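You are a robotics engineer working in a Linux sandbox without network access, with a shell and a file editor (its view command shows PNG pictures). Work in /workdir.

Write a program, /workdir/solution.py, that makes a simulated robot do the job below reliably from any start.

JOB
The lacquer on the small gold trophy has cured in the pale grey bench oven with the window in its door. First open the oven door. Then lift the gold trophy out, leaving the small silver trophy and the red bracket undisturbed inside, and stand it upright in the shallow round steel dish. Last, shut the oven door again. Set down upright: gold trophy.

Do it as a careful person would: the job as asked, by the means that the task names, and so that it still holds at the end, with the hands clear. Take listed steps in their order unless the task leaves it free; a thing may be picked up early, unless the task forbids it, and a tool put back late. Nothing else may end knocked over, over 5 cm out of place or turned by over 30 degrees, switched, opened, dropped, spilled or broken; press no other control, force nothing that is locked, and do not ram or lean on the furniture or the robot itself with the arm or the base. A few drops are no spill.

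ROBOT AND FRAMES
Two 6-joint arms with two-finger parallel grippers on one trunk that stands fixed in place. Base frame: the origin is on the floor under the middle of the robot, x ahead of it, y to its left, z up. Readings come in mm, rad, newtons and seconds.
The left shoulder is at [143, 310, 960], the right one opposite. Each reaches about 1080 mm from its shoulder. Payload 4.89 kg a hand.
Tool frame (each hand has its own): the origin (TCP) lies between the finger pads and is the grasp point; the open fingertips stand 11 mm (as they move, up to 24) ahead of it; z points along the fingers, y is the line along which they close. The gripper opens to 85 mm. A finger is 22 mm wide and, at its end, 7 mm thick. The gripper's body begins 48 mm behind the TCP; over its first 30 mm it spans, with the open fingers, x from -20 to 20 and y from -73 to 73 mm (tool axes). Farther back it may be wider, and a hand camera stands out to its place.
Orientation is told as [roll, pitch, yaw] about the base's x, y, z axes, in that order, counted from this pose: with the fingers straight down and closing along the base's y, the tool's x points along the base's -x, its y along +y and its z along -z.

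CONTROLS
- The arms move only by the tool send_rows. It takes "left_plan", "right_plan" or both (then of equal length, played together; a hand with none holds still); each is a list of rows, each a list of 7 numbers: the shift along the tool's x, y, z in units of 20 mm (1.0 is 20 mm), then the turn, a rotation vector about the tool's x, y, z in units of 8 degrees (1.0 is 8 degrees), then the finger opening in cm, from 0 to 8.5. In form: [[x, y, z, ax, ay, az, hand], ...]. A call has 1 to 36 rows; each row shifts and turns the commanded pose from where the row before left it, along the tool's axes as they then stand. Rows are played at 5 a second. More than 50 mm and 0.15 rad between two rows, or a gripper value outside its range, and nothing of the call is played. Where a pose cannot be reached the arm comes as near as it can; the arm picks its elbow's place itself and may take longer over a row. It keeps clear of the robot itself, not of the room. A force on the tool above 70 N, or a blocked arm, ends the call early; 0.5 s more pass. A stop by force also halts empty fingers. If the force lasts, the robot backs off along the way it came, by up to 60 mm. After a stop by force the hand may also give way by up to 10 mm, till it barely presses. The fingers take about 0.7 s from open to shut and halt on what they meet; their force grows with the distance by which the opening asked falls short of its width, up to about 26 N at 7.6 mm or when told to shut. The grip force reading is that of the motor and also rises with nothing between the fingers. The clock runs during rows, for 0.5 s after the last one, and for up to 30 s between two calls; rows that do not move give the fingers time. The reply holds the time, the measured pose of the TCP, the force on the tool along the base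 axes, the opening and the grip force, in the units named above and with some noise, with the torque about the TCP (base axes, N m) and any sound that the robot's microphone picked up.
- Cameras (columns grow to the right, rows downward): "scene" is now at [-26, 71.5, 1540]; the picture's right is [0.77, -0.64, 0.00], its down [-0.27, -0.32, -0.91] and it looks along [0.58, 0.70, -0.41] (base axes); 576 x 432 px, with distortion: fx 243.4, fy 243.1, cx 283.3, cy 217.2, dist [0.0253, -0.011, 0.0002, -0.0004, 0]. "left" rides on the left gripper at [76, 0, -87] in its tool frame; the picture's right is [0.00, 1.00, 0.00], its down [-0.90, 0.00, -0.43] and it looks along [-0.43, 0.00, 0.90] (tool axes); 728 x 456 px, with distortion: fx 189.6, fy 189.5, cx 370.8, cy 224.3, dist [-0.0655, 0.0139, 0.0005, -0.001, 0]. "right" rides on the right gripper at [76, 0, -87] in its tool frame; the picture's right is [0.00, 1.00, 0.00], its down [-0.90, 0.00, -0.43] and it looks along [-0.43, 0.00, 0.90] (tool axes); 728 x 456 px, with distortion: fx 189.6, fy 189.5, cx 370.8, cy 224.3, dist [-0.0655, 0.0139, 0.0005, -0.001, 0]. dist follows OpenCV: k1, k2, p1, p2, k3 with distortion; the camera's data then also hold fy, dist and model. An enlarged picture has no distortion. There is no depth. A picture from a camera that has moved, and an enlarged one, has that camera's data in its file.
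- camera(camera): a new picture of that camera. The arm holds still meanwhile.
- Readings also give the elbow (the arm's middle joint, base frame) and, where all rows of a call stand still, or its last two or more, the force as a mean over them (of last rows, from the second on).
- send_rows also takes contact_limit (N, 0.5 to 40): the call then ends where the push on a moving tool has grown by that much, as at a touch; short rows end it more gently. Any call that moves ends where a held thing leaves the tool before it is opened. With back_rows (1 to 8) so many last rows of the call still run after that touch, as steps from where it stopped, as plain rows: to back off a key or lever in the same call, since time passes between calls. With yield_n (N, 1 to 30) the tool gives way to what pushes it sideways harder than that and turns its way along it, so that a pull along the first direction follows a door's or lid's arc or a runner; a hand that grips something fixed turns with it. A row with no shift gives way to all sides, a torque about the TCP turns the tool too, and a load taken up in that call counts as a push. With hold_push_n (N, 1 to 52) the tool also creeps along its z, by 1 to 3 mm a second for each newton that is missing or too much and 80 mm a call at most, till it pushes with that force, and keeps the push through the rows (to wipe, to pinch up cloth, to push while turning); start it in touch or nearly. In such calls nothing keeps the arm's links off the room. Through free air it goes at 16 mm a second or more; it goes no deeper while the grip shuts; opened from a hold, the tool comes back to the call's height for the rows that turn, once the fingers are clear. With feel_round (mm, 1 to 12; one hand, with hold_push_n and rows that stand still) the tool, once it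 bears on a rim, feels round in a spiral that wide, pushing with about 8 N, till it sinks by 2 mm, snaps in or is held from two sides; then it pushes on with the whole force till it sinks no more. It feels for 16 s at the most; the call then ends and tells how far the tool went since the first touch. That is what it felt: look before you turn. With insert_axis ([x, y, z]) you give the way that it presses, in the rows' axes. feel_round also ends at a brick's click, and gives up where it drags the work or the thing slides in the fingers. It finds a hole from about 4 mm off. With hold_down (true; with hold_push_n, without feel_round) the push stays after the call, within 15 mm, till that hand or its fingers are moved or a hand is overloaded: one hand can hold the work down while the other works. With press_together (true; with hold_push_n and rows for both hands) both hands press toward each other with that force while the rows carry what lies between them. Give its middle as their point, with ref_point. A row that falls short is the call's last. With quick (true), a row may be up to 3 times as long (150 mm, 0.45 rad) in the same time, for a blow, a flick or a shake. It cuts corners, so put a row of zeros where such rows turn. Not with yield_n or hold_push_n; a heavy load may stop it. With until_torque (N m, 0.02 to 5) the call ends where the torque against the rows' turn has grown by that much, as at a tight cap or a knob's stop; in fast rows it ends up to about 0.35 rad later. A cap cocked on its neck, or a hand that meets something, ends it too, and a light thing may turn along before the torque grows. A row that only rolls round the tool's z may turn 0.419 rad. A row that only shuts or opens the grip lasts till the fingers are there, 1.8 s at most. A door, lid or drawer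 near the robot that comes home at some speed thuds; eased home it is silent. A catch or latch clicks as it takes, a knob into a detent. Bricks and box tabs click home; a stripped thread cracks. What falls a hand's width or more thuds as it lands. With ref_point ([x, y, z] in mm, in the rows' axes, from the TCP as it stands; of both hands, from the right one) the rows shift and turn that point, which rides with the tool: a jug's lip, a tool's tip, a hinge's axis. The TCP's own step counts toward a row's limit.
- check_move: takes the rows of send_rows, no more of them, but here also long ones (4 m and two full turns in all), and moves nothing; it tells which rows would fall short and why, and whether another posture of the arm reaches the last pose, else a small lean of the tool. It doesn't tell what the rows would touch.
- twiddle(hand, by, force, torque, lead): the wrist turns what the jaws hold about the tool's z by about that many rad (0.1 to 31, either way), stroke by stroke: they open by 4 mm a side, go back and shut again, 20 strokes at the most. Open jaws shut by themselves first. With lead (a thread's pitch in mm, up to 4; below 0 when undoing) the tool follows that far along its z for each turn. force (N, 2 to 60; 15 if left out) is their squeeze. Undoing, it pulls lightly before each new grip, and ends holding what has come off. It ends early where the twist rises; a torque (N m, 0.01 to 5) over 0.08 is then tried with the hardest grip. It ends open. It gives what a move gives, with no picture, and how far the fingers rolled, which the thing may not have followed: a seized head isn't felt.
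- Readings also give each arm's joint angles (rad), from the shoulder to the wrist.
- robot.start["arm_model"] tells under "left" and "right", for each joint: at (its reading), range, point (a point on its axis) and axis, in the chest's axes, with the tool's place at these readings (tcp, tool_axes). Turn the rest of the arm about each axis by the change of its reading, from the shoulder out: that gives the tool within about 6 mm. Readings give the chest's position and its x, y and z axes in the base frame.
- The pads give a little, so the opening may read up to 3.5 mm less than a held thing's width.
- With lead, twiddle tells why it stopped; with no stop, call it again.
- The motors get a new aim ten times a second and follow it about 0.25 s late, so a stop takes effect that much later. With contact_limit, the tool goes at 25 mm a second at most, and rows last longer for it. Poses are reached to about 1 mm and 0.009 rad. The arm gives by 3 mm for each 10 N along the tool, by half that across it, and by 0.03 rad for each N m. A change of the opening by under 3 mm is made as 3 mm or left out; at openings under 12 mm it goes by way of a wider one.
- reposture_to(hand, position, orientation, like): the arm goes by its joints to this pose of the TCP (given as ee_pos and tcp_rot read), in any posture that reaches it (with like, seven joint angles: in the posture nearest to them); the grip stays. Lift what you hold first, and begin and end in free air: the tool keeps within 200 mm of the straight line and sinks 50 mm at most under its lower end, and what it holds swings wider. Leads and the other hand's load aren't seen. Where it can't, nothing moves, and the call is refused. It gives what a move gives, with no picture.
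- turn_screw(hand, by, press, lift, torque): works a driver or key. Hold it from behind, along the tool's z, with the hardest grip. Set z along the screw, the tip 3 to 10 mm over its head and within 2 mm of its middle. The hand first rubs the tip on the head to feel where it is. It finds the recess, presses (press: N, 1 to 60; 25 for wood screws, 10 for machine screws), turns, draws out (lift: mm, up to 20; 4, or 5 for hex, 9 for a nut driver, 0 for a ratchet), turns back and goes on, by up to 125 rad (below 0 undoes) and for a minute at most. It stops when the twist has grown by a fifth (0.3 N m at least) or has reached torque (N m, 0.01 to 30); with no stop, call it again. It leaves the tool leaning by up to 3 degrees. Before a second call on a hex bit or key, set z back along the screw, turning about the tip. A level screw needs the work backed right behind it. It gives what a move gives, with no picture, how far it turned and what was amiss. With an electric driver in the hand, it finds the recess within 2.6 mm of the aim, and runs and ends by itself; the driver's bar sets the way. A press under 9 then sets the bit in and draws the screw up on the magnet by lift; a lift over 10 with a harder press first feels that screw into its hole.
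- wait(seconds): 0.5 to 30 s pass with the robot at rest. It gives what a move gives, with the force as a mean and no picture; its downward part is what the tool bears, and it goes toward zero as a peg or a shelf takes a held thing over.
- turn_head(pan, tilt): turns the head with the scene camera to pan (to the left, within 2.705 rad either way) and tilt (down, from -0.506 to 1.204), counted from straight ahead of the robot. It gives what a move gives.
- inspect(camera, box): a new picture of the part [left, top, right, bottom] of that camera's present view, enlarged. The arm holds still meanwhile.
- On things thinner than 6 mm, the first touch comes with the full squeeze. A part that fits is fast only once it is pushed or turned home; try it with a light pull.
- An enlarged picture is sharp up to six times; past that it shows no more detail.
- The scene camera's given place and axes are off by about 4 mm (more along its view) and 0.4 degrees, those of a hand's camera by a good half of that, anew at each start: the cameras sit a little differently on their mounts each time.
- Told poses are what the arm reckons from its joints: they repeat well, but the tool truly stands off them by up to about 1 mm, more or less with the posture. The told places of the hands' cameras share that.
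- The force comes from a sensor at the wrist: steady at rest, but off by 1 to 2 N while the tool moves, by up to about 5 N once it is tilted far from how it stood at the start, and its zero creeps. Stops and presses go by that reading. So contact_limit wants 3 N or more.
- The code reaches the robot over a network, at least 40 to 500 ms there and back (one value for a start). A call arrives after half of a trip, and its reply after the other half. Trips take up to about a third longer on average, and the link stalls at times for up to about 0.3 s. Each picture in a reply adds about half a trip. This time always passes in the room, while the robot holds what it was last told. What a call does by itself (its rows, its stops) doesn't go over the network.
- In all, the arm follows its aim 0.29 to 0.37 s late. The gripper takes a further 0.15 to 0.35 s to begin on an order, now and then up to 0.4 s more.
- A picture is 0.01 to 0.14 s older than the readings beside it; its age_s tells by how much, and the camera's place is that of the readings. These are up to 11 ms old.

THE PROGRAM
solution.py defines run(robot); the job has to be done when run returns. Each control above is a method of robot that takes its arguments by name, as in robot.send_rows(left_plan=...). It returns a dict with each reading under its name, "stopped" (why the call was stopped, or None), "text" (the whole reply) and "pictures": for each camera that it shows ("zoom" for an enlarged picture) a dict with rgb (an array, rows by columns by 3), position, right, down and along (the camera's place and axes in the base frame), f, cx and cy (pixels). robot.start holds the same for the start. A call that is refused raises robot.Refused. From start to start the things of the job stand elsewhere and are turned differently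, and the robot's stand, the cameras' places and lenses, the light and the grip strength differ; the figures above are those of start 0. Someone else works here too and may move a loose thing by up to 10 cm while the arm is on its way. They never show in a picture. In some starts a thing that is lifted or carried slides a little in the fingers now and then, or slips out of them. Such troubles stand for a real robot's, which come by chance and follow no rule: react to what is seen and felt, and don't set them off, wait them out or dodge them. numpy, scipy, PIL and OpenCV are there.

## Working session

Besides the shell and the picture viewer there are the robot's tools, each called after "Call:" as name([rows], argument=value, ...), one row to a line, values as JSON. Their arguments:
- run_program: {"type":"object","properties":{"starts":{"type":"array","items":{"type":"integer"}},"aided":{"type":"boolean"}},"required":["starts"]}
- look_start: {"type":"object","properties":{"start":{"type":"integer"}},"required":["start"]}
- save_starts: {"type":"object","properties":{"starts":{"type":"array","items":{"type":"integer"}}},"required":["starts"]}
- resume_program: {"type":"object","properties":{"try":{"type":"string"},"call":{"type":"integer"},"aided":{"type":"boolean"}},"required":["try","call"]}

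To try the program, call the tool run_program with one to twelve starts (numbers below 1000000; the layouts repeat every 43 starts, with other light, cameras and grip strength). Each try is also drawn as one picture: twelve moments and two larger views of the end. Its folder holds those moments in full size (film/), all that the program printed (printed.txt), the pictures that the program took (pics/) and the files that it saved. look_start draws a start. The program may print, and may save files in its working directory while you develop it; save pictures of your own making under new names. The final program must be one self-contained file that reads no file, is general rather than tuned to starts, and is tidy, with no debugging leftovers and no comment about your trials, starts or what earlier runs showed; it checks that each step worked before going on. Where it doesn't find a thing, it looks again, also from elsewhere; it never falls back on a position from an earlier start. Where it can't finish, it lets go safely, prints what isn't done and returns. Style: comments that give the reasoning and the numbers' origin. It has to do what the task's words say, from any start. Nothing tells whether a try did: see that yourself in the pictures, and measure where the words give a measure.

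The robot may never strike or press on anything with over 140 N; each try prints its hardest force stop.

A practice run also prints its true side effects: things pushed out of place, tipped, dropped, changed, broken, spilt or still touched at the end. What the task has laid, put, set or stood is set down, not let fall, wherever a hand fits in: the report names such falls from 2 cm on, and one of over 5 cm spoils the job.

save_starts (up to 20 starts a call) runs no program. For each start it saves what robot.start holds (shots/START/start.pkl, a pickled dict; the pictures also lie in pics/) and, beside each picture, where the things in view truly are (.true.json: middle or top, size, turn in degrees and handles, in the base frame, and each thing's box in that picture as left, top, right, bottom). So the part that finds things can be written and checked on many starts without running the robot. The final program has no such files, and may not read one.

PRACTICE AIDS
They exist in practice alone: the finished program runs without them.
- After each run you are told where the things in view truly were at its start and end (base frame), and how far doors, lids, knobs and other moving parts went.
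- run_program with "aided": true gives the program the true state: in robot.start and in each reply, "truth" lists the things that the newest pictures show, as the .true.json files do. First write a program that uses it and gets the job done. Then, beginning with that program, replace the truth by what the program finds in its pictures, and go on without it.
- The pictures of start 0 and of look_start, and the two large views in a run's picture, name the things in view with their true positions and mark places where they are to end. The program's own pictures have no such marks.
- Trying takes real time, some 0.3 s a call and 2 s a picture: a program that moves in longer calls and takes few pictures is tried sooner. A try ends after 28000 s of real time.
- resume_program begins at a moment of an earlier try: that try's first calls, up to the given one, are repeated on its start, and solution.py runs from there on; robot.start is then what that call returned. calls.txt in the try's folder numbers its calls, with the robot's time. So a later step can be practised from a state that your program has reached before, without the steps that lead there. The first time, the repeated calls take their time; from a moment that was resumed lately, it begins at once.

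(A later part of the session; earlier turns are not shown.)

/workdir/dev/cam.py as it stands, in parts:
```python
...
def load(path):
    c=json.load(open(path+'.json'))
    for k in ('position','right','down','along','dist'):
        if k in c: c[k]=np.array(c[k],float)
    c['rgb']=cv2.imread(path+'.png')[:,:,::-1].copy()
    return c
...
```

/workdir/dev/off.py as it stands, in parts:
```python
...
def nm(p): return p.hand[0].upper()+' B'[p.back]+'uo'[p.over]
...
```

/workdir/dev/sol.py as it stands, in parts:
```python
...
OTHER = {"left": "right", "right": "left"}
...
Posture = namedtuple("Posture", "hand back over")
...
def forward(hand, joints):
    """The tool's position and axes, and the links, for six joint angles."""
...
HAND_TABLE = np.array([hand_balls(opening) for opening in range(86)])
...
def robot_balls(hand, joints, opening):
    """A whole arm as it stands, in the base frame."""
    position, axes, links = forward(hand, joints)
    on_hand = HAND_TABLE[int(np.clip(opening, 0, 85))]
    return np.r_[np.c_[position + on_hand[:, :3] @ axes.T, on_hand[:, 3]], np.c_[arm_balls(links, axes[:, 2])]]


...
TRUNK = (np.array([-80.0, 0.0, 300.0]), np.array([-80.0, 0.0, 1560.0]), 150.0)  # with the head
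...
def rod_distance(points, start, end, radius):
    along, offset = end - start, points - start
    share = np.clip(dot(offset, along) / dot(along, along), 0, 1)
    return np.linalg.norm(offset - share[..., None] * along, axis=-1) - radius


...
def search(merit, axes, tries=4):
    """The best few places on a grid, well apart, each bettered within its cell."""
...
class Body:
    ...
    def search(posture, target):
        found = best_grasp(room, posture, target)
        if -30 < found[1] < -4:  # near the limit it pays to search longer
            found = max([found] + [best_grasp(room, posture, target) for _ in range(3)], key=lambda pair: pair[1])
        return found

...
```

```bash
cd /workdir; cat dev/aided.py dev/logged.py dev/lg.sh dev/off.py dev/vz.py dev/data.py; cat dev/x11.py; ls runs
```

```text
def find_oven(self):
    _truth(self.body.robot.start)
    self.body.call('camera',camera='scene')
    door=_TRUTH['curing oven door']
    piv=np.array(door['pivot'],float); dd=np.array(door['handles'][0])-piv
    ang=np.arctan2(dd[1],dd[0])-np.arctan2(-330,-36); ang=np.radians(round(np.degrees(ang)/15)*15)
    self.room=Room(piv,ang)
def update(self,held=False):
    r=self.room; T=_TRUTH
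    foot=lambda t: r.to_oven([*t['centre'][:2],t['foot_top_z'][0]])
    r.silver=foot(T['silver'])
    if not held: r.gold=foot(T['gold'])
    r.dish=foot(T['steel parts dish'])+[0,0,DISH_FLOOR]
    if 'powdered bracket' in T: r.bracket=np.r_[foot(T['powdered bracket'])[:2],np.radians(T['powdered bracket']['yaw'])-r.yaw]
    log('update',foot(T['gold']),T['gold']['tilt'],r.silver,r.bracket,r.dish)
Job.find_oven,Job.update=find_oven,update


# ---- development only: logging
import time as _time, json as _json, pickle as _pickle
np.set_printoptions(precision=1,suppress=True,linewidth=170)
_LOG=open('log.txt','w')
def log(*a): print(*a,file=_LOG,flush=True)
def _nm(p): return p.hand[0].upper()+' B'[p.back]+'uo'[p.over]
def _gs(g): return '%s y%3.0f p%3.0f r%4.0f h%3.0f s%2.0f w%2.0f'%(_nm(g.posture),*np.degrees(g[1:4]),*g[4:7])
_N=[0]; _TRUTH={}; _META=[]
_call=Body.call
def _truth(r):
    tr=[t for t in r.get('truth',[]) if t['name']=='trophy']
    for t in r.get('truth',[]):
        if t['name']!='trophy': _TRUTH[t['name']]=t
    if len(tr)==2: _TRUTH['gold'],_TRUTH['silver']=tr
    elif len(tr)==1 and 'silver' in _TRUTH:
        _TRUTH['silver' if np.linalg.norm(np.subtract(tr[0]['centre'],_TRUTH['silver']['centre']))<20 else 'gold']=tr[0]
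def call(self,control,**a):
    r=_call(self,control,**a); _N[0]+=1; _truth(r)
    ex=[l for l in r['text'].split('\n') if not l.startswith(('left_','right_','chest','head','clock','stopped','stops so')) and 'joints allow' not in l]
    h='left' if 'left_plan' in a or a.get('hand')=='left' else 'right'
    if control in('send_rows','reposture_to'):
        log('  #%d %.0fs %s %s n%d %s'%(_N[0],r['clock'],h[0],control[:4],len(a.get(h+'_plan',[])),'cl' if 'contact_limit' in a else ''),np.array(r[h+'_ee_pos']),'F',r[h+'_force'],'w',r[h+'_gripper_width'],('STOP '+r['stopped'][:150]) if r['stopped'] else '',' | '.join(ex)[:220])
    return r
Body.call=call
_look=Job.look
def look(self,camera,points,tag=''):
    r=_look(self,camera,points,tag)
    _META.append(dict(n=_N[0],camera=camera,tag=tag,door=self.room.door,joints={h:a.joints() for h,a in self.arms.items()},width={h:a.width() for h,a in self.arms.items()},tool={h:a.measured() for h,a in self.arms.items()},truth=dict(_TRUTH),origin=self.room.origin,yaw=self.room.yaw))
    _pickle.dump(_META,open('meta.pkl','wb')); log('  #%d look'%_N[0],camera,tag)
    return r
Job.look=look
_fp=find_path
def find_path(gaps,start,goal,*a,**k):
    t=_time.process_time(); p=_fp(gaps,start,goal,*a,**k); e=gaps(np.array([start,goal]))
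    log(' path ends',e.min(1),e.argmin(1),None if p is None else 'n%d room %.1f'%(len(p),gaps(respace(p,3.)).min()),'%.1fs'%(_time.process_time()-t)); return p
_opts=grasp_options
def grasp_options(*a):
    for p in _opts(*a):
        log('PLAN',_gs(p[0]),*p[1:]); yield p
#!/bin/bash
# brief log of runs
for d in "$@"; do echo "== $d"; grep -e STOP -e PLAN -e ^update -e heard -e "out of reach" -e " n3 " -e "leant" $d/log.txt | awk '/ n3 /&&!/STOP/{ w=$NF; if (w<31||w>47) next } {print}' | sed 's/stopped in row \([0-9]*\) ([a-z]* hand): the force on the tool changed.*/touch row \1/' | uniq | cut -c1-200; cat $d/printed.txt | tail -5; done
import sys,json,time,os; sys.path.insert(0,'/workdir/dev')
os.environ['OMP_NUM_THREADS']=os.environ['OPENBLAS_NUM_THREADS']='1'
from sol import *
np.set_printoptions(precision=2,suppress=True,linewidth=170)
LL=json.load(open('/workdir/dev/layouts.json'))
def room_of(k,door=109):
    L=LL[str(k)]; b=L['bracket']
    return Room(np.array(L['piv']),np.radians(L['ang']),np.radians(door),np.r_[L['gold'][:2],SHELF],np.r_[L['silver'][:2],SHELF],None if b is None else np.r_[b[:2],np.radians(b[2])],np.r_[L['dish'][:2],DISH_FLOOR])
def nm(p): return p.hand[0].upper()+' B'[p.back]+'uo'[p.over]
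def gs(g): return '%s y%3.0f p%3.0f r%4.0f h%3.0f s%2.0f w%2.0f'%(nm(g.posture),*np.degrees(g[1:4]),*g[4:])
from data import *
from sol import *
import time
def undist(p):
    K=np.array([[p['f'],0,p['cx']],[0,p['fy'],p['cy']],[0,0,1]]); q=dict(p); q['rgb']=cv2.undistort(p['rgb'],K,np.array(p['dist'])); del q['dist']; return q
def view_of(m,mounts,room,oven=True):
    room.door=m['door']; v=View(m['camera'],m['pic'],mounts[m['camera']],room); v.m=m
    B=np.vstack([robot_balls(h,m['joints'][h],m['width'][h]) for h in SIDE]); B[:,:3]=room.to_oven(B[:,:3]); B[:,3]+=3 if m['camera']!='scene' else 10
    v=v.behind(B)
    if oven: v.mind_oven()
    return v
def finger_views(d,mounts,room):
    out=[]
    for h in SIDE:
        p=undist(pic(d+'/pics/000_%s.png'%h)); v=View(h,p,mounts[h],room)
        m=pickle.load(open(d+'/meta.pkl','rb')); z=[(a,f) for a,f in zip(m,sorted(glob.glob(d+'/pics/*_zoom.json'))) if a['camera']==h]
        if not z: continue
        a,f=z[0]; j=json.load(open(f)); P0,A=a['tool'][h]; Rc=A.T@np.c_[j['right'],j['down'],j['along']]; t=A.T@(j['position']-P0)
        A=v.told.axes@Rc.T; out.append((v,v.told.position-A@t,A))
    return out
def pixels(v,P):
    L=(P-v.eye)@v.axes; return v.told.centre+v.told.focal*L[...,:2]/np.maximum(L[...,2:],1e-3)
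def show(v,pts=None,gain=1.0):
    im=np.clip(255*(v.rgb[...,::-1]/255*gain)**0.7,0,255).astype(np.uint8).copy()
    if pts is not None:
        pts=pts.reshape(-1,3); ok=v.sample(pts)[1]
        for k,p in enumerate(pixels(v,pts)):
            if np.abs(p).max()<5000: cv2.circle(im,(int(p[0]*16),int(p[1]*16)),24,(0,255,0) if ok[k] else (0,0,255),-1,cv2.LINE_AA,4)
    cv2.putText(im,v.m['file'].split('runs/')[1].replace('/pics/',' ')[:-9]+' '+v.m['tag'],(3,14),0,0.5,(0,255,255),1)
    return im
def sheet(ims,cols,w):
    from mont import mont
    mont(ims,cols,'/workdir/dev/v.png',(w,int(w*456/728)))
def fitted(d):
    o,y,mounts=pickle.load(open('/workdir/dev/fits.pkl','rb'))[d]; return Room(o,y),mounts
def true_foot(room,t): return room.to_oven([*t['centre'][:2],t['foot_top_z'][0]])
if __name__=='__main__':
    ALL={}
    for d in RUNS:
        M=looks(d,['shut']); m=dict(M[0]); m['pic']=undist(pic(sorted(glob.glob(d+'/pics/00[1-9]_scene.png'))[0]))
        mounts={c:np.zeros(6) for c in('scene','left','right')}; room=Room(np.zeros(3),0.); t=time.time()
        x=spot_oven(view_of(m,mounts,room,False)); T=Room(m['origin'],m['yaw']); room.origin,room.yaw=x[:3],x[3]
        err=lambda: '%s %5.2f'%(T.to_oven(room.to_base([0,-180,0]))-[0,-180,0],np.degrees(room.yaw-T.yaw))
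        print(d[-2:],err(),'%.1fs'%(time.time()-t),end=' | '); FV=finger_views(d,mounts,room)
        V=[view_of(M[0],mounts,room)]; q=fit_oven(room,mounts,V,FV,(20,12,7,5)); print('%.2f'%q,end=' | ')
        V+=[view_of(m,mounts,room) for m in M[1:]]; q=fit_oven(room,mounts,V,FV,(14,9,6,4)); print(err(),'%.2f'%q,end=' | ')
        V+=[view_of(m,mounts,room) for m in looks(d,['front','inside'])]; q=fit_oven(room,mounts,V,FV,(9,6,4)); print(err(),'%.2f'%q); ALL[d]=(room.origin,room.yaw,mounts)
    pickle.dump(ALL,open('fits.pkl','wb'))
import sys,json,glob,pickle,os; sys.path.insert(0,'/workdir/dev')
os.environ['OMP_NUM_THREADS']=os.environ['OPENBLAS_NUM_THREADS']='1'
import numpy as np, cv2
np.set_printoptions(precision=2,suppress=True,linewidth=190)
RUNS=sorted(glob.glob('/workdir/runs/02[789]_*'),key=lambda d:int(d.split('start')[1]))
def pic(f):
    p=json.load(open(f[:-4]+'.json')); p['rgb']=cv2.imread(f)[...,::-1].copy(); return p
def looks(d,tags=None):
    M=pickle.load(open(d+'/meta.pkl','rb')); F=sorted(glob.glob(d+'/pics/*_zoom.png'))
    out=[]
    for m,f in zip(M,F):
        if tags is None or m['tag'] in tags:
            m['file']=f; m['pic']=pic(f); out.append(m)
    return out
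def rz(a):
    c,s=np.cos(a),np.sin(a); return np.array([[c,-s,0],[s,c,0],[0,0,1.]])
def ortho(m,o,u,v,nu,nv,res=0.5):
    """picture on the plane o+a*u+b*v of the oven frame"""
    p=m['pic']; a,b=np.meshgrid(np.arange(0,nu,res),np.arange(0,nv,res))
    P=m['origin']+(np.array(o)+a[...,None]*np.array(u)+b[...,None]*np.array(v))@rz(m['yaw']).T
    L=(P-p['position'])@np.c_[p['right'],p['down'],p['along']]
    px=(p['f']*L[...,:2]/np.maximum(L[...,2:],1)+[p['cx'],p['cy']]).astype(np.float32)
    return cv2.remap(p['rgb'],px[...,0],px[...,1],cv2.INTER_LINEAR)

import pickle as _pk, re as _re, time as _t
def _rows(arm, Q):
    rows=[]; p,A=arm.position,arm.axes
    for q in Q:
        p2,A2,_=forward(arm.hand,q)
        rows.append([*((p2-p)@A/20),*(np.degrees(Rotation.from_matrix(A.T@A2).as_rotvec())/8),8.5]); p,A=p2,A2
    return rows
def run(robot):
    job=Job(robot); job.raise_arms(); out=[]; rng=np.random.default_rng(int(abs(robot.start['left_ee_pos'][0])*10))
    for hand,back,over,N in (('left',False,False,150),('left',False,True,110),('right',False,False,50),('left',True,False,50)):
        arm=job.arms[hand]; P=Posture(hand,back,over)
        if arm.posture!=P: arm.change_posture(P)
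        q0=home_joints(P); t0=_t.time()
        for k in range(N):
            q=q0.copy(); kind=k%3
            q[3]=rng.uniform(-1.1,4.7); q[5]=rng.uniform(-3,3)*(1 if rng.random()<.5 else .25); q[4]=np.sign(q0[4])*rng.uniform(0.3,2.9)
            if kind==0: q[1]=0.4*(-1 if back else 1); q[2]=0.8; q[4]=np.sign(q0[4])*2.9
            if kind==1: q[0]+=rng.uniform(-.5,.8); q[1]=rng.uniform(-.6,1.0); q[2]=rng.uniform(2.2,2.85)
            if kind==2: q[0]+=rng.uniform(0.6,1.9)*(-1 if back and k%2 else 1); q[0]=np.clip(q[0],-2.9,2.9); q[1]=rng.uniform(-.6,1.0); q[2]=rng.uniform(.5,2.4)
            lo,hi,txt=0.,1.,''
            for stage in range(2):
                S=np.linspace(0,1,25)[1:] if stage==0 else np.r_[np.linspace(0,lo,22)[1:],np.linspace(lo,hi,13)[1:]]
                try: r=robot.check_move(**{hand+'_plan':_rows(arm,q0+S[:,None]*(q-q0))})
                except robot.Refused as e: txt='refused '+str(e); lo=None; break
                m=_re.search(r'row (\d+)',r['text']); 
                if 'fall short' not in r['text']: txt='free' if stage==0 else txt+' ?'; break
                i=int(m.group(1))-1; txt=r['text'][r['text'].index('fall short'):][:260]; lo,hi=(S[i-1] if i else 0),S[i]
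            out.append(dict(hand=hand,P=tuple(P),q0=q0,q=q,lo=lo,hi=hi,txt=txt,other=job.arms[OTHER[hand]].joints()))
        print(P,_t.time()-t0); _pk.dump(out,open('probe.pkl','wb'))
        if hand=='left' and over: arm.change_posture(Posture(hand,False,False))
    for o in out[:6]: print(o['lo'],o['txt'])
002_start1
004_start1
005_start1
006_start0
006_start10
006_start26
007_start1
008_start1
009_start7
010_start7
011_start7
012_start7
013_start7
014_start7
015_start26
016_start3
017_start3
018_start3
019_start3
020_start5
021_start31
022_start12
023_start3
024_start1
024_start22
025_start1
025_start22
026_start19
026_start22
027_start49
027_start63
028_start43
028_start46
028_start47
028_start51
028_start53
028_start55
028_start58
028_start59
029_start44
029_start48
029_start50
029_start52
029_start54
029_start56
029_start57
029_start60
029_start61
029_start66
029_start70
029_start74
030_start1
```

```bash
cd /workdir/dev; cat > p1.py <<'E'
from off import *
import pickle,collections,re
D=pickle.load(open('../runs/030_start1/probe.pkl','rb'))
c=collections.Counter(re.sub(r'-?\d+(\.\d+)?','#',o['txt'])[:200] for o in D)
for k,v in c.most_common(30): print(v,k)
E
python3 p1.py
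```

```text
167 free
17 fall short: row #, #, #, #, # (row #: the arm would meet the robot's body; short by # mm and # rad; no clear posture reaches the last pose from here; it does with the tool turned by [#, #, #] rad abou
15 fall short: row #, #, #, # (row #: the arm would meet the robot's body; short by # mm and # rad; no clear posture reaches the last pose from here; it does with the tool turned by [#, #, #] rad about t
14 fall short: row #, #, #, #, #, # (row #: the arm would meet the robot's body; short by # mm and # rad; no clear posture reaches the last pose from here; it does with the tool turned by [#, #, #] rad a
13 fall short: row #, #, #, #, #, #, # (row #: the arm would meet the robot's body; short by # mm and # rad; no clear posture reaches the last pose from here; it does with the tool turned by [#, #, #] ra
11 fall short: row #, # (row #: the arm would meet the robot's body; short by # mm and # rad; no clear posture reaches the last pose from here; it does with the tool turned by [#, #, #] rad about the bas
11 fall short: row #, #, # (row #: the arm would meet the robot's body; short by # mm and # rad; no clear posture reaches the last pose from here; it does with the tool turned by [#, #, #] rad about the 
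10 fall short: row # (row #: the arm would meet the robot's body; short by # mm and # rad; no clear posture reaches the last pose from here; it does with the tool turned by [#, #, #] rad about the base a
6 fall short: row #, #, #, #, #, #, #, #, #, # (row #: the arm would meet the robot's body; short by # mm and # rad; no clear posture reaches the last pose from here; it does with the tool turned by [#,
5 fall short: row #, #, #, #, #, #, #, #, # (row #: the arm would meet the robot's body; short by # mm and # rad; no clear posture reaches the last pose from here; it does with the tool turned by [#, #,
4 fall short: row #, #, #, #, #, #, #, #, #, #, #, # (row #: the arm would meet the robot's body; short by # mm and # rad; no clear posture reaches the last pose from here; it does with the tool turned 
4 fall short: row #, #, #, #, #, # (row #: the arm would meet the robot's body; short by # mm and # rad; no clear posture reaches the last pose from here) ?
4 fall short: row #, #, #, #, # (row #: the arm would meet the robot's body; short by # mm and # rad; another posture of the arm reaches the last pose) ?
4 fall short: row #, #, # (row #: the arm would meet the other arm; short by # mm and # rad; no clear posture reaches the last pose from here; it does with the tool turned by [#, #, #] rad about the bas
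4 fall short: row #, #, #, #, #, #, #, #, #, #, #, # (row #: the arm would meet the robot's body; short by # mm and # rad; another posture of the arm reaches the last pose)
4 fall short: row #, #, #, #, #, #, #, # (row #: the arm would meet the robot's body; short by # mm and # rad; another posture of the arm reaches the last pose)
3 fall short: row #, #, #, #, #, #, #, #, #, # (row #: the arm would meet the robot's body; short by # mm and # rad; another posture of the arm reaches the last pose) ?
3 fall short: row # (row #: the arm would meet the robot's body; short by # mm and # rad; another posture of the arm reaches the last pose)
3 fall short: row # (row #: the arm would meet the other arm; short by # mm and # rad; no clear posture reaches the last pose from here; it does with the tool turned by [#, #, #] rad about the base axes
3 fall short: row #, # (row #: the arm would meet the robot's body; short by # mm and # rad; another posture of the arm reaches the last pose)
3 fall short: row #, #, #, #, #, #, #, #, #, #, # (row #: the arm would meet the robot's body; short by # mm and # rad; no clear posture reaches the last pose from here; it does with the tool turned by 
3 fall short: row #, #, #, #, #, # (row #: the arm would meet the robot's body; short by # mm and # rad; another posture of the arm reaches the last pose)
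2 fall short: row #, #, #, # (row #: the arm would meet the robot's body; short by # mm and # rad; no clear posture reaches the last pose from here) ?
2 fall short: row #, #, # (row #: the arm would meet the robot's body; short by # mm and # rad; another posture of the arm reaches the last pose) ?
2 fall short: row #, #, #, #, #, #, #, #, # (row #: the arm would meet the robot's body; short by # mm and # rad; no clear posture reaches the last pose from here) ?
2 fall short: row #, #, #, #, #, #, #, # (row #: the arm would meet the robot's body; short by # mm and # rad; no clear posture reaches the last pose from here; it does with the tool turned by [#, #, #]
2 fall short: row #, #, #, #, #, #, #, #, # (row #: the arm would meet the robot's body; short by # mm and # rad; no clear posture reaches the last pose from here)
2 fall short: row #, #, #, #, #, # (row #: the arm would meet the robot's body; short by # mm and # rad; another posture of the arm reaches the last pose) ?
2 fall short: row #, #, #, #, #, #, # (row #: the arm would meet the other arm; short by # mm and # rad; no clear posture reaches the last pose from here)
2 fall short: row #, #, #, # (row #: the arm would meet the robot's body; short by # mm and # rad; another posture of the arm reaches the last pose) ?
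```

```bash
cd /workdir/dev; cat > p2.py <<'E'
from off import *
import pickle,collections,re
D=pickle.load(open('../runs/030_start1/probe.pkl','rb'))
def reason(t):
    m=re.search(r'\(row \d+: ([^;]*);',t); return m.group(1) if m else t[:30]
print(collections.Counter(reason(o['txt']) for o in D))
def allballs(hand,q):
    return robot_balls(hand,q,85)
nH=HAND_TABLE.shape[1]; print(nH,len(allballs('left',np.zeros(6)+.3)))
names=['fing']*36+['mid']*12+['cam']*6+['camarm']*2+['ring']*8+['flange']*3+['w3']*11+['sh']*2+['sh2']+['upper']*5+['upperJ']*3+['elbow']*3+['fore']*4+['w1']*3+['w12']*2+['w2']*3+['w2r']*8
print(len(names))
grp={'hand':[i for i,n in enumerate(names) if n in('fing','mid','cam','camarm','ring','flange')],'w3':[i for i,n in enumerate(names) if n=='w3'],'w2':[i for i,n in enumerate(names) if n in('w2','w2r','w12')],
 'w1':[i for i,n in enumerate(names) if n=='w1'],'fore':[i for i,n in enumerate(names) if n in('fore','elbow')],'upper':[i for i,n in enumerate(names) if n in('upper','upperJ')],'sh':[i for i,n in enumerate(names) if n in('sh','sh2')]}
pairs=[('hand','w1'),('hand','fore'),('hand','upper'),('hand','sh'),('w3','fore'),('w3','upper'),('w3','sh'),('w2','upper'),('w2','sh'),('w1','upper'),('w1','sh')]
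def feats(o,q):
    B=allballs(o['hand'],q); G=np.linalg.norm(B[:,None,:3]-B[None,:,:3],axis=2)-B[:,None,3]-B[None,:,3]
    f={}; w={}
    for a,b in pairs:
        g=G[np.ix_(grp[a],grp[b])]; i,j=np.unravel_index(g.argmin(),g.shape); f[a+'-'+b]=g.min(); w[a+'-'+b]=names[grp[a][i]]+'%d/'%grp[a][i]+names[grp[b][j]]+'%d'%grp[b][j]
    O=allballs(OTHER[o['hand']],o['other']); g=np.linalg.norm(B[:,None,:3]-O[None,:,:3],axis=2)-B[:,None,3]-O[None,:,3]; f['other']=g.min(); w['other']='%s/%s'%tuple(names[k] for k in np.unravel_index(g.argmin(),g.shape))
    g=rod_distance(B[:,:3],*TRUNK)-B[:,3]; f['trunk']=g.min(); w['trunk']=names[g.argmin()]+str(B[g.argmin(),:3].round())
    return f,w
if __name__=='__main__':
  rows=[]
  for o in D:
    if o['txt']=='free' or o['lo'] is None: continue
    q=o['q0']+(o['lo']+o['hi'])/2*(o['q']-o['q0']); f,w=feats(o,q); k=min(f,key=f.get)
    rows.append((k,f[k],w[k],reason(o['txt'])[-12:],o['txt'][-1]=='?',round(o['hi']-o['lo'],3),nm(Posture(*o['P'])),q.round(2)))
  for r in sorted(rows,key=lambda r:(r[0],r[1])): print(r[0],'%.0f'%r[1],*r[2:])
E
python3 p2.py | cut -c1-130
```

```text
Counter({"the arm would meet the robot's body": 173, 'free': 167, 'the arm would meet the other arm': 19, 'joint 1 at its end (1 i
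78 112
112
hand-fore -31 cam49/fore95 robot's body False 0.003 LBu [-2.89  0.87  1.61  3.47 -2.03  0.69]
hand-fore -19 cam48/fore95 robot's body True 0.042 L u [ 1.25 -0.47  1.32 -0.21  2.34  0.15]
hand-fore -17 cam49/fore95 robot's body True 0.042 LBu [-2.6  -0.46  0.71  3.43 -2.37 -0.13]
hand-fore -13 fing1/elbow91 robot's body False 0.003 L o [-0.29 -0.14  2.51  3.51 -1.8   0.69]
hand-fore -1 fing25/fore95 robot's body False 0.003 L u [ 0.04  0.02  2.36  0.08  2.44 -1.21]
hand-fore -1 fing20/fore94 robot's body False 0.003 L o [ 0.7  -0.14  2.22  3.1  -2.04  1.59]
hand-fore -1 fing1/fore92 robot's body True 0.042 L o [ 1.14 -0.49  0.87  3.35 -1.9   0.03]
hand-fore -1 fing3/fore92 robot's body False 0.003 L o [ 0.75 -0.01  2.38  3.23 -2.12 -2.27]
hand-fore -0 fing20/fore94 robot's body False 0.003 L u [ 1.59 -0.55  1.36 -0.13  2.04  0.44]
hand-fore 0 fing27/fore95 robot's body False 0.003 L o [ 0.68 -0.52  2.13  3.07 -2.45 -2.07]
hand-fore 1 fing21/fore94 robot's body False 0.003 L o [-0.16 -0.29  2.21  3.28 -1.85 -0.33]
hand-fore 2 fing20/fore94 robot's body False 0.003 L o [ 0.69  0.52  2.08  3.21 -1.82  2.17]
hand-fore 6 fing21/fore94 robot's body False 0.024 LBu [-2.6  -0.5   0.65  3.06 -2.03 -0.98]
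hand-fore 7 cam48/fore95 robot's body True 0.042 L u [ 0.56 -0.32  1.93 -0.17  2.01  0.01]
hand-sh -11 fing3/sh280 robot's body False 0.003 L u [ 0.1  -0.6   2.29  0.98  1.9  -0.19]
hand-sh -9 fing1/sh280 robot's body True 0.042 R u [-0.08  0.38  2.31  1.02  1.5  -0.42]
hand-sh -7 fing1/sh280 robot's body False 0.003 L u [-0.1   0.06  2.31  1.08  1.85  0.  ]
hand-sh -6 fing0/sh280 robot's body False 0.003 L u [ 0.1  -0.58  2.39  1.25  1.52  0.3 ]
hand-sh -5 fing0/sh280 robot's body False 0.003 L u [ 0.5   0.07  2.32  1.11  1.46 -0.07]
hand-sh -4 fing0/sh78 robot's body True 0.042 L u [-0.04 -0.38  2.48  1.2   2.4   2.2 ]
hand-sh -4 fing20/sh280 robot's body True 0.042 R u [ 0.37 -0.44  2.51  1.51  1.79 -0.96]
hand-sh -2 fing1/sh280 robot's body True 0.042 L u [ 0.17 -0.31  2.27  1.01  1.81  0.07]
hand-sh -1 fing0/sh280 robot's body False 0.003 L u [ 0.36 -0.54  2.32  1.15  1.4   0.18]
hand-sh -1 mid44/sh280 robot's body True 0.042 L o [ 0.66 -0.31  2.41 -0.94 -1.54 -0.61]
hand-sh 0 fing1/sh280 robot's body False 0.003 L u [-0.02 -0.27  2.43  1.38  1.72 -0.65]
hand-sh 1 fing1/sh79 robot's body True 0.042 R u [ 0.29  0.12  2.46  1.38  1.9  -0.13]
hand-sh 5 fing2/sh280 robot's body False 0.003 L u [ 0.2  -0.22  2.32  1.02  1.2   0.3 ]
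hand-sh 7 fing2/sh78 robot's body True 0.042 R u [ 0.52 -0.5   2.3   0.9   2.21 -0.28]
hand-sh 7 fing3/sh280 robot's body False 0.003 R u [ 0.47 -0.06  2.38  1.28  1.31  1.2 ]
hand-sh 8 fing1/sh78 robot's body True 0.042 L u [ 0.25 -0.3   2.4   1.17  2.13  0.11]
hand-sh 14 fing0/sh78 robot's body True 0.042 R u [ 0.43 -0.12  2.36  0.98  2.24  1.14]
hand-sh 17 fing0/sh280 robot's body False 0.003 L u [ 0.19  0.62  2.35  1.23  1.3  -0.04]
hand-sh 23 fing0/sh79 robot's body True 0.042 L u [ 0.67  0.49  2.34  1.3   1.92 -0.18]
hand-sh 67 fing22/sh280 robot's body False 0.003 L u [ 0.47 -0.    2.46  1.77  1.43  1.67]
hand-upper -3 fing21/upper84 robot's body False 0.003 L o [ 0.34  0.11  2.65  3.58 -1.19 -0.58]
hand-upper 0 fing0/upper85 robot's body False 0.003 L o [ 0.08 -0.36  2.57  3.5  -1.33  2.36]
hand-upper 3 fing21/upperJ86 robot's body True 0.042 R u [ 0.26 -0.18  2.35  0.71  1.02 -0.58]
hand-upper 6 fing3/upperJ86 robot's body False 0.003 L u [0.71 0.12 2.18 0.52 1.42 1.11]
hand-w1 -65 cam50/w197 robot's body False 0.003 L o [ 0.09  0.36  0.83  3.4  -2.84  0.2 ]
hand-w1 -63 cam49/w196 robot's body False 0.003 L o [ 0.09  0.28  0.89  3.44 -2.7  -0.02]
hand-w1 -58 cam51/w197 robot's body True 0.042 L u [ 0.09  0.38  0.83  4.3   2.87 -0.56]
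hand-w1 -58 cam50/w196 robot's body False 0.003 L o [ 0.09  0.26  0.92  3.34 -2.64  0.25]
hand-w1 -57 cam51/w197 robot's body True 0.042 L u [ 0.09  0.34  0.88  4.4   2.82 -0.69]
hand-w1 -54 cam48/w196 robot's body False 0.003 L u [ 0.62  0.34  2.37 -0.27  2.71  0.23]
hand-w1 -54 cam50/w197 robot's body False 0.003 L o [ 0.09  0.32  0.86  3.31 -2.76  0.44]
hand-w1 -53 cam50/w196 robot's body True 0.042 LBu [-2.6  -0.45  0.72  3.2  -2.44  0.51]
hand-w1 -51 cam50/w196 robot's body True 0.042 LBu [-2.6  -0.44  0.74  3.25 -2.58  0.41]
hand-w1 -48 cam49/w196 robot's body False 0.003 L o [ 0.09  0.27  0.91  3.39 -2.67 -0.24]
hand-w1 -46 cam50/w197 robot's body True 0.042 R u [ 0.09  0.12  1.13 -0.01  2.56 -0.55]
hand-w1 -38 cam50/w198 robot's body False 0.003 L o [ 0.09  0.31  0.87  3.21 -2.74  0.64]
hand-w1 -36 cam51/w197 robot's body True 0.042 L u [ 0.09  0.25  0.98 -0.05  2.72 -0.67]
hand-w1 -35 cam50/w198 robot's body True 0.042 L u [ 0.09  0.29  0.93  4.02  2.77 -0.11]
hand-w1 -35 cam51/w196 robot's body False 0.003 L o [-0.02  0.2   2.16  3.29 -2.19  0.38]
hand-w1 -33 cam51/w196 robot's body True 0.042 LBu [-2.6  -0.46  0.71  3.36 -2.37  0.07]
hand-w1 -30 cam51/w196 robot's body True 0.042 LBu [-2.6  -0.5   0.66  3.25 -2.09  0.62]
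hand-w1 -29 cam51/w198 robot's body True 0.042 L o [ 0.09  0.3   0.88 -0.99 -2.72  0.13]
hand-w1 -25 cam51/w197 robot's body False 0.003 L u [ 0.09  0.12  1.14  0.02  2.56 -0.89]
hand-w1 -23 mid45/w196 robot's body False 0.003 L o [-0.31  0.15  2.51  3.3  -2.65 -2.79]
hand-w1 -22 cam51/w198 robot's body True 0.042 L o [ 0.8   0.63  2.28  0.84 -2.46  0.48]
hand-w1 -19 cam48/w196 robot's body True 0.042 L u [ 0.09  0.17  1.08 -0.04  2.62  0.48]
hand-w1 -19 cam51/w196 robot's body True 0.042 L u [ 0.09  0.38  0.83  3.4   2.87 -1.15]
hand-w1 -10 cam51/w196 robot's body False 0.003 L o [ 0.09  0.27  0.9   2.97 -2.68 -0.59]
hand-w1 -10 cam52/w196 robot's body True 0.042 R u [ 0.09  0.21  1.03  4.17  2.67 -1.71]
hand-w1 -9 cam50/w198 robot's body True 0.042 L u [0.09 0.34 0.88 3.56 2.82 0.32]
hand-w1 -9 cam51/w196 robot's body True 0.042 LBu [-2.6  -0.4   0.79  2.5  -2.86 -0.48]
hand-w1 -9 mid46/w197 robot's body False 0.003 L u [0.09 0.27 0.95 0.   2.75 2.47]
hand-w1 -2 fing33/w197 robot's body True 0.042 L u [ 0.09  0.21  1.03  4.14  2.67 -1.99]
hand-w1 -2 cam50/w198 robot's body True 0.042 L u [0.09 0.29 0.93 3.76 2.77 0.32]
hand-w1 -1 fing33/w196 robot's body False 0.003 L u [ 0.09  0.1   1.16  0.19  2.53 -1.22]
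hand-w1 -1 fing32/w198 robot's body False 0.003 L o [ 0.09  0.27  0.91  2.39 -2.66  2.06]
hand-w1 -1 fing35/w198 robot's body True 0.042 L o [ 0.09  0.24  0.93 -0.16 -2.62 -1.17]
hand-w1 -1 fing33/w198 robot's body False 0.003 L u [ 0.09  0.18  1.07  1.19  2.63 -2.17]
hand-w1 -0 fing35/w198 robot's body True 0.042 L o [ 0.09  0.27  0.9  -0.91 -2.67 -1.18]
hand-w1 -0 fing33/w198 robot's body True 0.042 L u [ 0.09  0.21  1.03  3.98  2.67 -1.87]
hand-w1 -0 fing33/w196 robot's body True 0.042 R u [0.09 0.12 1.13 0.42 2.56 1.26]
hand-w1 -0 fing32/w198 robot's body True 0.042 L o [ 0.12  0.42  2.47  1.42 -2.59  2.11]
hand-w1 0 fing32/w196 robot's body True 0.042 L u [0.35 0.11 2.34 4.35 2.56 0.27]
hand-w1 0 fing35/w198 robot's body True 0.042 L u [ 0.09  0.17  1.08  3.55  2.62 -2.21]
hand-w1 1 fing33/w198 robot's body True 0.042 R u [0.09 0.17 1.08 1.39 2.62 0.67]
hand-w1 1 fing33/w198 robot's body True 0.042 L o [ 0.09  0.27  0.9   1.91 -2.67 -0.55]
hand-w1 1 fing34/w198 robot's body False 0.003 LBu [-2.76  0.12  2.31 -0.76 -2.64  2.3 ]
hand-w1 1 fing34/w197 robot's body True 0.042 L u [0.09 0.21 1.03 0.72 2.67 1.31]
hand-w1 1 fing33/w198 robot's body True 0.042 L o [ 0.09  0.21  0.95  0.85 -2.56 -0.73]
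hand-w1 1 fing32/w197 robot's body False 0.003 R u [ 0.09  0.14  1.11  0.51  2.58 -1.75]
hand-w1 1 fing32/w196 robot's body False 0.003 L o [-0.03  0.49  2.35  2.87 -2.52  1.3 ]
hand-w1 2 fing35/w198 robot's body True 0.042 L o [ 0.09  0.27  0.9  -1.03 -2.67 -1.33]
hand-w1 2 fing33/w197 robot's body True 0.042 R u [0.09 0.25 0.98 3.83 2.72 0.44]
hand-w1 2 fing33/w197 robot's body True 0.042 R u [0.09 0.17 1.08 4.19 2.62 0.42]
hand-w1 2 fing34/w198 robot's body True 0.042 L u [0.09 0.12 1.13 3.   2.56 1.1 ]
hand-w1 2 fing32/w198 robot's body True 0.042 L u [0.09 0.12 1.13 3.   2.56 0.91]
hand-w1 2 fing32/w198 robot's body True 0.042 L u [0.09 0.17 1.08 1.73 2.62 0.56]
hand-w1 2 fing35/w198 robot's body True 0.042 L o [ 0.09  0.21  0.95  1.37 -2.56 -0.98]
hand-w1 2 fing35/w198 robot's body True 0.042 L o [ 0.09  0.24  0.93 -0.52 -2.62 -1.28]
hand-w1 2 fing32/w198 robot's body True 0.042 L u [ 0.78 -0.07  1.35  1.85  2.66  0.49]
hand-w1 2 fing32/w198 robot's body False 0.003 L o [ 0.09  0.27  0.91  1.21 -2.66  1.6 ]
hand-w1 3 fing32/w197 robot's body False 0.003 L o [ 0.09  0.24  0.93  2.59 -2.62  1.61]
hand-w1 3 fing32/w197 robot's body True 0.042 L u [0.09 0.25 0.98 3.71 2.72 0.5 ]
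hand-w1 3 fing33/w196 robot's body True 0.042 LBu [-2.6  -0.48  0.68  3.14 -2.23 -0.51]
hand-w1 3 fing32/w198 robot's body False 0.003 L o [ 0.09  0.23  0.94  0.88 -2.6   1.75]
hand-w1 3 fing33/w196 robot's body False 0.003 L o [ 0.09  0.17  0.99  2.73 -2.49 -1.05]
hand-w1 3 fing33/w198 robot's body True 0.042 L o [ 0.09  0.24  0.93  0.62 -2.62 -0.53]
hand-w1 3 fing32/w198 robot's body True 0.042 L u [0.09 0.25 0.98 1.23 2.72 0.43]
hand-w1 4 fing33/w197 robot's body True 0.042 R u [0.09 0.21 1.03 3.81 2.67 0.59]
hand-w1 4 fing33/w196 robot's body False 0.003 L o [ 0.27  0.32  2.31  2.87 -2.4  -0.78]
hand-w1 4 fing32/w198 robot's body True 0.042 L o [ 0.09  0.24  0.93  0.49 -2.62  1.66]
hand-w1 4 fing32/w196 robot's body True 0.042 L u [ 0.52 -0.21  2.15 -0.03  2.16  0.54]
hand-w1 4 fing35/w197 robot's body True 0.042 R u [0.09 0.29 0.93 0.5  2.77 1.95]
hand-w1 4 fing33/w198 robot's body True 0.042 LBu [-2.6  -0.43  0.76  0.92 -2.65 -0.45]
hand-w1 4 fing34/w196 robot's body True 0.042 L u [ 0.09 -0.    1.28  0.39  2.41  1.3 ]
hand-w1 5 fing34/w198 robot's body True 0.042 L u [0.09 0.17 1.08 1.64 2.62 1.43]
hand-w1 5 fing33/w198 robot's body True 0.042 L u [ 0.09  0.21  1.03  2.12  2.67 -1.51]
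hand-w1 5 fing33/w197 robot's body False 0.04 L o [ 0.09  0.27  0.9  -0.79 -2.67 -0.38]
hand-w1 5 fing32/w197 robot's body True 0.042 L u [-0.09 -0.02  2.65  3.79  2.69  0.42]
hand-w1 6 fing35/w198 robot's body True 0.042 L o [ 0.09  0.27  0.9   0.3  -2.67 -1.67]
hand-w1 6 fing32/w198 robot's body True 0.042 L o [ 1.12  0.38  1.94  0.75 -2.53  1.94]
hand-w1 7 fing33/w198 robot's body True 0.042 L u [ 0.09  0.21  1.03  1.66  2.67 -1.51]
hand-w1 8 fing32/w197 robot's body True 0.042 L u [0.09 0.04 1.23 0.37 2.46 0.74]
hand-w1 11 fing33/w198 robot's body False 0.003 LBu [-2.78  0.3   2.56  0.29 -2.63 -0.37]
hand-w1 54 flange66/w198 robot's body False 0.003 L u [0.4  0.23 2.45 1.82 1.98 0.01]
hand-w1 64 flange66/w198 robot's body True 0.042 L u [ 0.39  0.47  2.3   1.82  1.8  -0.04]
hand-w1 72 flange66/w198 robot's body True 0.042 L u [0.5  0.41 2.25 1.59 1.64 0.99]
hand-w1 74 flange66/w198 robot's body False 0.003 L u [ 0.14  0.87  2.23  1.77  1.6  -0.8 ]
hand-w1 78 flange66/w198 he shoulder) False 0.003 LBu [-2.97  0.59  1.88  1.67 -1.53 -1.27]
other -41 fing/flange he other arm True 0.042 L u [ 0.79  0.68  0.75  2.87  0.45 -0.29]
other -16 fing/flange he other arm False 0.003 L o [ 1.21  0.28  1.33  0.56 -2.27  0.53]
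other -15 fing/mid he other arm False 0.003 L o [ 1.1   0.38  1.39  1.15 -1.81 -0.59]
other -15 fing/sh2 he other arm False 0.003 R u [1.25 0.47 1.69 2.76 1.62 0.12]
other -12 fing/upperJ he other arm False 0.003 L u [ 1.09  0.39  1.66  2.58  0.69 -2.14]
other -12 flange/fing he other arm False 0.003 L u [0.89 0.43 1.16 2.56 2.07 0.02]
other -11 w3/fing he other arm False 0.003 L o [ 0.91  0.36  1.14  1.92 -1.71 -0.02]
other -3 w3/w2 he other arm False 0.003 L o [ 1.23  0.32  1.16  1.48 -2.39 -0.27]
other -3 fing/w3 he other arm False 0.003 L u [1.02 0.5  1.07 3.91 1.62 2.01]
other -1 fing/w2 he other arm False 0.003 L o [ 0.88  0.28  0.9  -0.8  -1.02 -0.03]
other -1 mid/cam he other arm False 0.003 L u [1.02 0.42 1.46 3.3  1.23 0.43]
other -1 flange/w2 he other arm False 0.003 L u [ 1.09  0.29  1.44  2.67  1.44 -0.22]
trunk -137 w2[ -29.   19. 1343.] robot's body True 0.042 L u [ 1.46 -0.08  1.66  0.72  2.01  0.51]
trunk -131 w2[ -21.  -10. 1069.] robot's body False 0.003 R u [1.44 0.27 2.02 0.45 1.53 0.24]
trunk -129 cam[ -50.    8. 1309.] robot's body False 0.003 L u [ 1.13 -0.42  1.99  1.99  1.07  1.41]
trunk -129 fing[ -55.    0. 1163.] robot's body False 0.003 L o [ 1.42 -0.41  2.   -0.56 -1.44  1.55]
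trunk -129 w3[ -21.   20. 1198.] robot's body False 0.003 L o [ 1.43 -0.02  1.81  0.45 -1.83 -0.2 ]
trunk -128 fing[ -67.   27. 1467.] robot's body False 0.003 L u [ 1.04  0.03  1.14 -0.21  0.79  2.24]
trunk -127 mid[ -56.  -27. 1224.] robot's body True 0.042 R u [ 1.64 -0.34  2.01  1.9   2.14 -1.01]
trunk -126 cam[ -58.   26. 1217.] robot's body False 0.003 L u [ 1.37 -0.02  1.66  1.34  1.18 -0.01]
trunk -126 fing[-49.  -8. 898.] robot's body False 0.003 L o [ 1.18  0.44  1.94 -0.82 -1.23  0.28]
trunk -125 cam[ -62.  -29. 1305.] robot's body False 0.003 L u [ 1.2  -0.31  1.94  2.05  1.06  1.5 ]
trunk -125 fing[-60. -27. 974.] robot's body False 0.003 L o [ 1.15  0.25  1.92 -0.61 -1.01 -0.35]
trunk -124 w3[ -45.  -25. 1232.] robot's body True 0.042 L u [ 1.43  0.4   1.81  4.01  2.58 -0.59]
trunk -102 w2r[-15.  -1. 978.] robot's body False 0.003 L u [1.37 0.57 2.01 2.9  2.21 2.09]
trunk -95 fing[ -20.   19. 1478.] robot's body False 0.003 L u [ 0.99 -0.6   1.8   2.4   1.09 -0.36]
trunk -94 w3[ -24.  -46. 1035.] he other arm False 0.003 L o [ 1.38  0.34  1.89  0.89 -2.02 -0.06]
trunk -89 upperJ[  25.  104. 1243.] he other arm False 0.003 L u [ 1.29  0.8   1.21  3.51  1.39 -1.27]
trunk -88 cam[ -26.  -12. 1606.] robot's body False 0.003 L u [1.27 0.41 0.86 4.36 1.49 2.37]
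trunk -81 upperJ[  54.  -79. 1214.] he other arm False 0.003 R u [ 1.22  0.9   1.28  2.3   2.03 -1.9 ]
trunk -80 w2r[   5.   17. 1458.] robot's body True 0.042 L o [ 1.31  0.07  1.24  1.77 -1.98 -1.74]
trunk -80 w3[ -16.  -59. 1440.] robot's body True 0.042 R u [ 1.27 -0.43  1.78  1.36  2.61  0.77]
trunk -80 fing[ -47.  -48. 1610.] robot's body False 0.003 L o [ 1.18 -0.18  1.2   0.56 -0.9  -0.27]
trunk -75 w2r[ -81.  -92. 1381.] he other arm False 0.003 L u [1.57 0.41 1.09 0.94 1.16 1.53]
trunk -75 w3[   9.   25. 1508.] robot's body False 0.003 R u [ 1.3   0.2   1.27  3.29  1.86 -0.02]
trunk -74 w3[  12.    8. 1536.] robot's body True 0.042 L u [ 1.24  0.15  1.24  3.57  2.4  -0.29]
trunk -69 w3[ -28.   83. 1414.] robot's body True 0.042 L u [ 1.33 -0.25  1.47 -0.26  1.78  2.27]
trunk -65 w3[ 21.   5. 899.] robot's body False 0.003 L o [ 1.22  0.6   1.97  0.36 -2.4   0.36]
trunk -56 cam[ -10.   69. 1594.] robot's body False 0.003 L o [ 0.98  0.09  1.05  3.1  -1.33 -1.6 ]
trunk -56 w3[  31.    5. 1548.] robot's body False 0.003 L o [ 1.21 -0.1   1.08  0.77 -1.92 -0.12]
trunk -50 fing[  26.   23. 1560.] robot's body False 0.003 L u [ 0.96 -0.45  1.89  3.6   1.27 -0.32]
trunk -49 cam[  29.  -22. 1541.] robot's body False 0.003 L o [ 1.12 -0.17  1.54  0.76 -1.1  -0.27]
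trunk -48 upperJ[  76.  105. 1246.] robot's body False 0.003 L o [ 1.12  0.79  1.51 -0.97 -0.77  0.42]
trunk -47 fing[  23.  -41. 1534.] robot's body False 0.003 R u [ 0.98 -0.52  2.04  3.54  1.36  0.35]
trunk -39 upperJ[  16.  172. 1303.] he other arm True 0.042 L u [1.24 0.57 1.25 0.95 1.57 2.6 ]
trunk -39 fing[ -16.   98. 1085.] robot's body False 0.003 L o [ 0.74  0.62  2.37  4.21 -1.09  2.9 ]
trunk -24 upperJ[  39.  175. 1308.] he other arm False 0.003 L o [ 1.14  0.55  0.9   0.24 -1.98 -1.87]
trunk -23 w2[  72.  -73. 1545.] robot's body True 0.042 R u [ 1.14 -0.1   1.21  0.22  1.99 -0.01]
trunk -23 w2r[  20.  104. 1467.] robot's body True 0.042 L u [ 1.19 -0.25  1.47  2.83  2.18  1.05]
trunk -21 w3[  58. -101. 1212.] robot's body False 0.003 L u [ 1.34  0.35  1.35 -0.05  2.37  0.38]
trunk -21 w3[  22.  106. 1538.] robot's body True 0.042 L u [ 1.13 -0.02  1.23  3.83  1.94 -0.6 ]
trunk -18 fing[ 52.  45. 919.] robot's body False 0.003 L o [ 0.63 -0.15  2.59  0.15 -0.94 -0.  ]
trunk -6 w2r[  33. -116. 1399.] robot's body False 0.003 L o [ 1.34  0.41  0.96  2.55 -2.61 -1.  ]
trunk 9 upperJ[  27. -221. 1335.] he other arm True 0.042 R u [ 1.09  0.4   1.31  4.04  1.91 -1.18]
trunk 68 upperJ[ 139.  211. 1281.] robot's body True 0.042 L u [ 0.63  0.53  2.18  1.84  1.6  -0.1 ]
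trunk 77 upperJ[ 178.  177. 1243.] robot's body False 0.003 L o [ 0.65  0.71  2.46  1.86 -0.74 -0.13]
w1-sh 7 w198/sh78 robot's body False 0.003 L o [-0.37 -0.43  2.78  4.25 -0.73  0.12]
w1-sh 40 w198/sh79 robot's body False 0.003 L o [-0.05  0.88  2.64  1.66 -0.9   0.11]
w2-upper -11 w2r108/upperJ86 robot's body False 0.003 L o [ 0.5   0.06  2.78  2.52 -1.14  1.04]
w2-upper -9 w2r105/upperJ86 robot's body True 0.042 L u [-0.28 -0.31  2.78  1.98  0.73 -0.42]
w2-upper -4 w2r105/upperJ86 robot's body True 0.042 L u [ 0.79 -0.13  2.78  2.8   1.79  0.36]
w2-upper 2 w2r107/upperJ86 robot's body False 0.003 L o [-0.1   0.81  2.75  2.06 -0.96 -0.08]
w2-upper 15 w2r111/upperJ86 robot's body False 0.003 L u [-0.04  0.58  2.72  2.6   2.31  0.47]
w2-upper 35 w2r106/upperJ86 robot's body True 0.042 L u [ 0.42  0.44  2.67  2.85  1.76 -0.6 ]
w3-sh -9 w373/sh280 robot's body True 0.042 L o [-0.23 -0.5   2.61  0.37 -0.82 -0.14]
w3-sh -9 w370/sh280 robot's body False 0.003 LBu [-2.89  0.    2.64  0.59 -0.86 -2.08]
w3-upper -3 w369/upperJ86 robot's body True 0.042 L o [-0.2  -0.42  2.55 -0.4  -0.82  0.06]
w3-upper -1 w367/upperJ86 robot's body False 0.003 LBu [-2.45  0.02  2.54 -0.56 -1.15 -0.84]
w3-upper 13 w375/upperJ86 robot's body False 0.04 L o [ 0.21  0.48  2.51  0.21 -1.43  0.87]
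w3-upper 50 w374/upperJ86 robot's body False 0.003 L o [ 0.57  0.35  2.4   0.12 -1.44  0.35]
```

```bash
cd /workdir/dev; cat > p3.py <<'E'
from p2 import *
for o in D:
    if o['txt']=='free' or o['lo'] is None or 'joint 1' in o['txt']: continue
    q=o['q0']+(o['lo']+o['hi'])/2*(o['q']-o['q0']); f,w=feats(o,q); k=min(f,key=f.get)
    if f[k]>9 or (k=='trunk' and f[k]>-45):
        B=allballs(o['hand'],q)[:78]; i=(B[:,2]-B[:,3]).argmin(); j=(B[:,0]-B[:,3]).argmin()
        print(k,'%.0f'%f[k],o['txt'][-1]=='?',nm(Posture(*o['P'])),'tcp',forward(o['hand'],q)[0].round(),'low',names[i],B[i].round(),'back',names[j],B[j].round())
E
python3 p3.py | cut -c1-170
```

```text
Counter({"the arm would meet the robot's body": 173, 'free': 167, 'the arm would meet the other arm': 19, 'joint 1 at its end (1 is at the shoulder)': 1})
78 112
112
w2-upper 35 True L u tcp [234. 245. 698.] low fing [197. 218. 688.   4.] back fing [179. 205. 736.   8.]
trunk 68 True L u tcp [193. 164. 738.] low fing [222. 199. 725.   4.] back fing [155. 137. 742.   4.]
hand-w1 64 True L u tcp [213. 271. 754.] low fing [186. 235. 740.   4.] back fing [178. 239. 752.   4.]
hand-w1 54 False L u tcp [204. 319. 803.] low fing [176. 289. 781.   4.] back fing [166. 292. 792.   4.]
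trunk -23 True L u tcp [ 233.   -2. 1617.] low fing [ 217.   40. 1554.    8.] back w3 [ -17.  134. 1614.   17.]
hand-sh 67 False L u tcp [139. 192. 832.] low fing [169. 188. 797.   4.] back fing [ 98. 198. 856.   4.]
w2-upper 15 False L u tcp [195. 454. 727.] low fing [198. 431. 685.   4.] back cam [170. 348. 813.  10.]
trunk -21 True L u tcp [ 181.   54. 1769.] low w3 [  51.  120. 1524.   17.] back w3 [  12.  118. 1549.   17.]
hand-sh 23 True L u tcp [104. 319. 853.] low mid [154. 235. 816.  13.] back fing [ 61. 301. 853.   4.]
hand-w1 74 False L u tcp [169. 275. 688.] low fing [226. 309. 647.   8.] back fing [148. 251. 724.   4.]
hand-sh 17 False L u tcp [ 88. 213. 862.] low w3 [363. 237. 790.  17.] back fing [ 76. 258. 856.   4.]
hand-w1 72 True L u tcp [166. 229. 799.] low fing [168. 206. 757.   4.] back fing [153. 258. 834.   4.]
trunk -39 True L u tcp [ 90. -85. 987.] low fing [128. -86. 959.   4.] back fing [  36. -115. 1034.    8.]
trunk -21 False L u tcp [ 179.   90. 1240.] low w3 [  34. -149. 1181.   17.] back w3 [   8. -135. 1199.   17.]
w1-sh 40 False L o tcp [414. 155. 718.] low mid [327. 210. 699.  13.] back w3 [175. 303. 768.  17.]
trunk 77 False L o tcp [ 229. -102.  838.] low w3 [218. 173. 764.  17.] back fing [161. -71. 815.   8.]
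trunk -6 False L o tcp [ 240.  -28. 1568.] low w3 [  38. -213. 1490.   17.] back w3 [  15. -198. 1527.   17.]
trunk -18 False L o tcp [117.  37. 877.] low fing [153.  52. 849.   4.] back w3 [  51.  274. 1022.   17.]
w3-upper 50 False L o tcp [244. 104. 739.] low fing [253. 144. 716.   4.] back w3 [126. 215. 973.  17.]
trunk -24 False L o tcp [ 384. -371. 1352.] low w3 [ 188. -200. 1237.   17.] back w3 [ 162. -210. 1275.   17.]
w3-upper 13 False L o tcp [264. 204. 691.] low fing [236. 233. 667.   4.] back w3 [153. 267. 946.  17.]
trunk -39 False L o tcp [  -4.  145. 1086.] low w3 [252.  81. 978.  17.] back fing [ -23.  101. 1085.    4.]
hand-sh 14 True R u tcp [ 164. -390.  986.] low fing [ 179. -337.  930.    8.] back cam [ 129. -262. 1027.   10.]
trunk 9 True R u tcp [ 316.  182. 1526.] low w3 [ 156.   62. 1322.   17.] back w3 [ 122.   63. 1353.   17.]
trunk -23 True R u tcp [ 112. -221. 1340.] low fing [  70. -219. 1318.    4.] back fing [  42. -187. 1351.    8.]
hand-w1 11 False LBu tcp [-168.  423.  836.] low fing [-139.  481.  792.    8.] back cam [-183.  542.  906.   10.]
```

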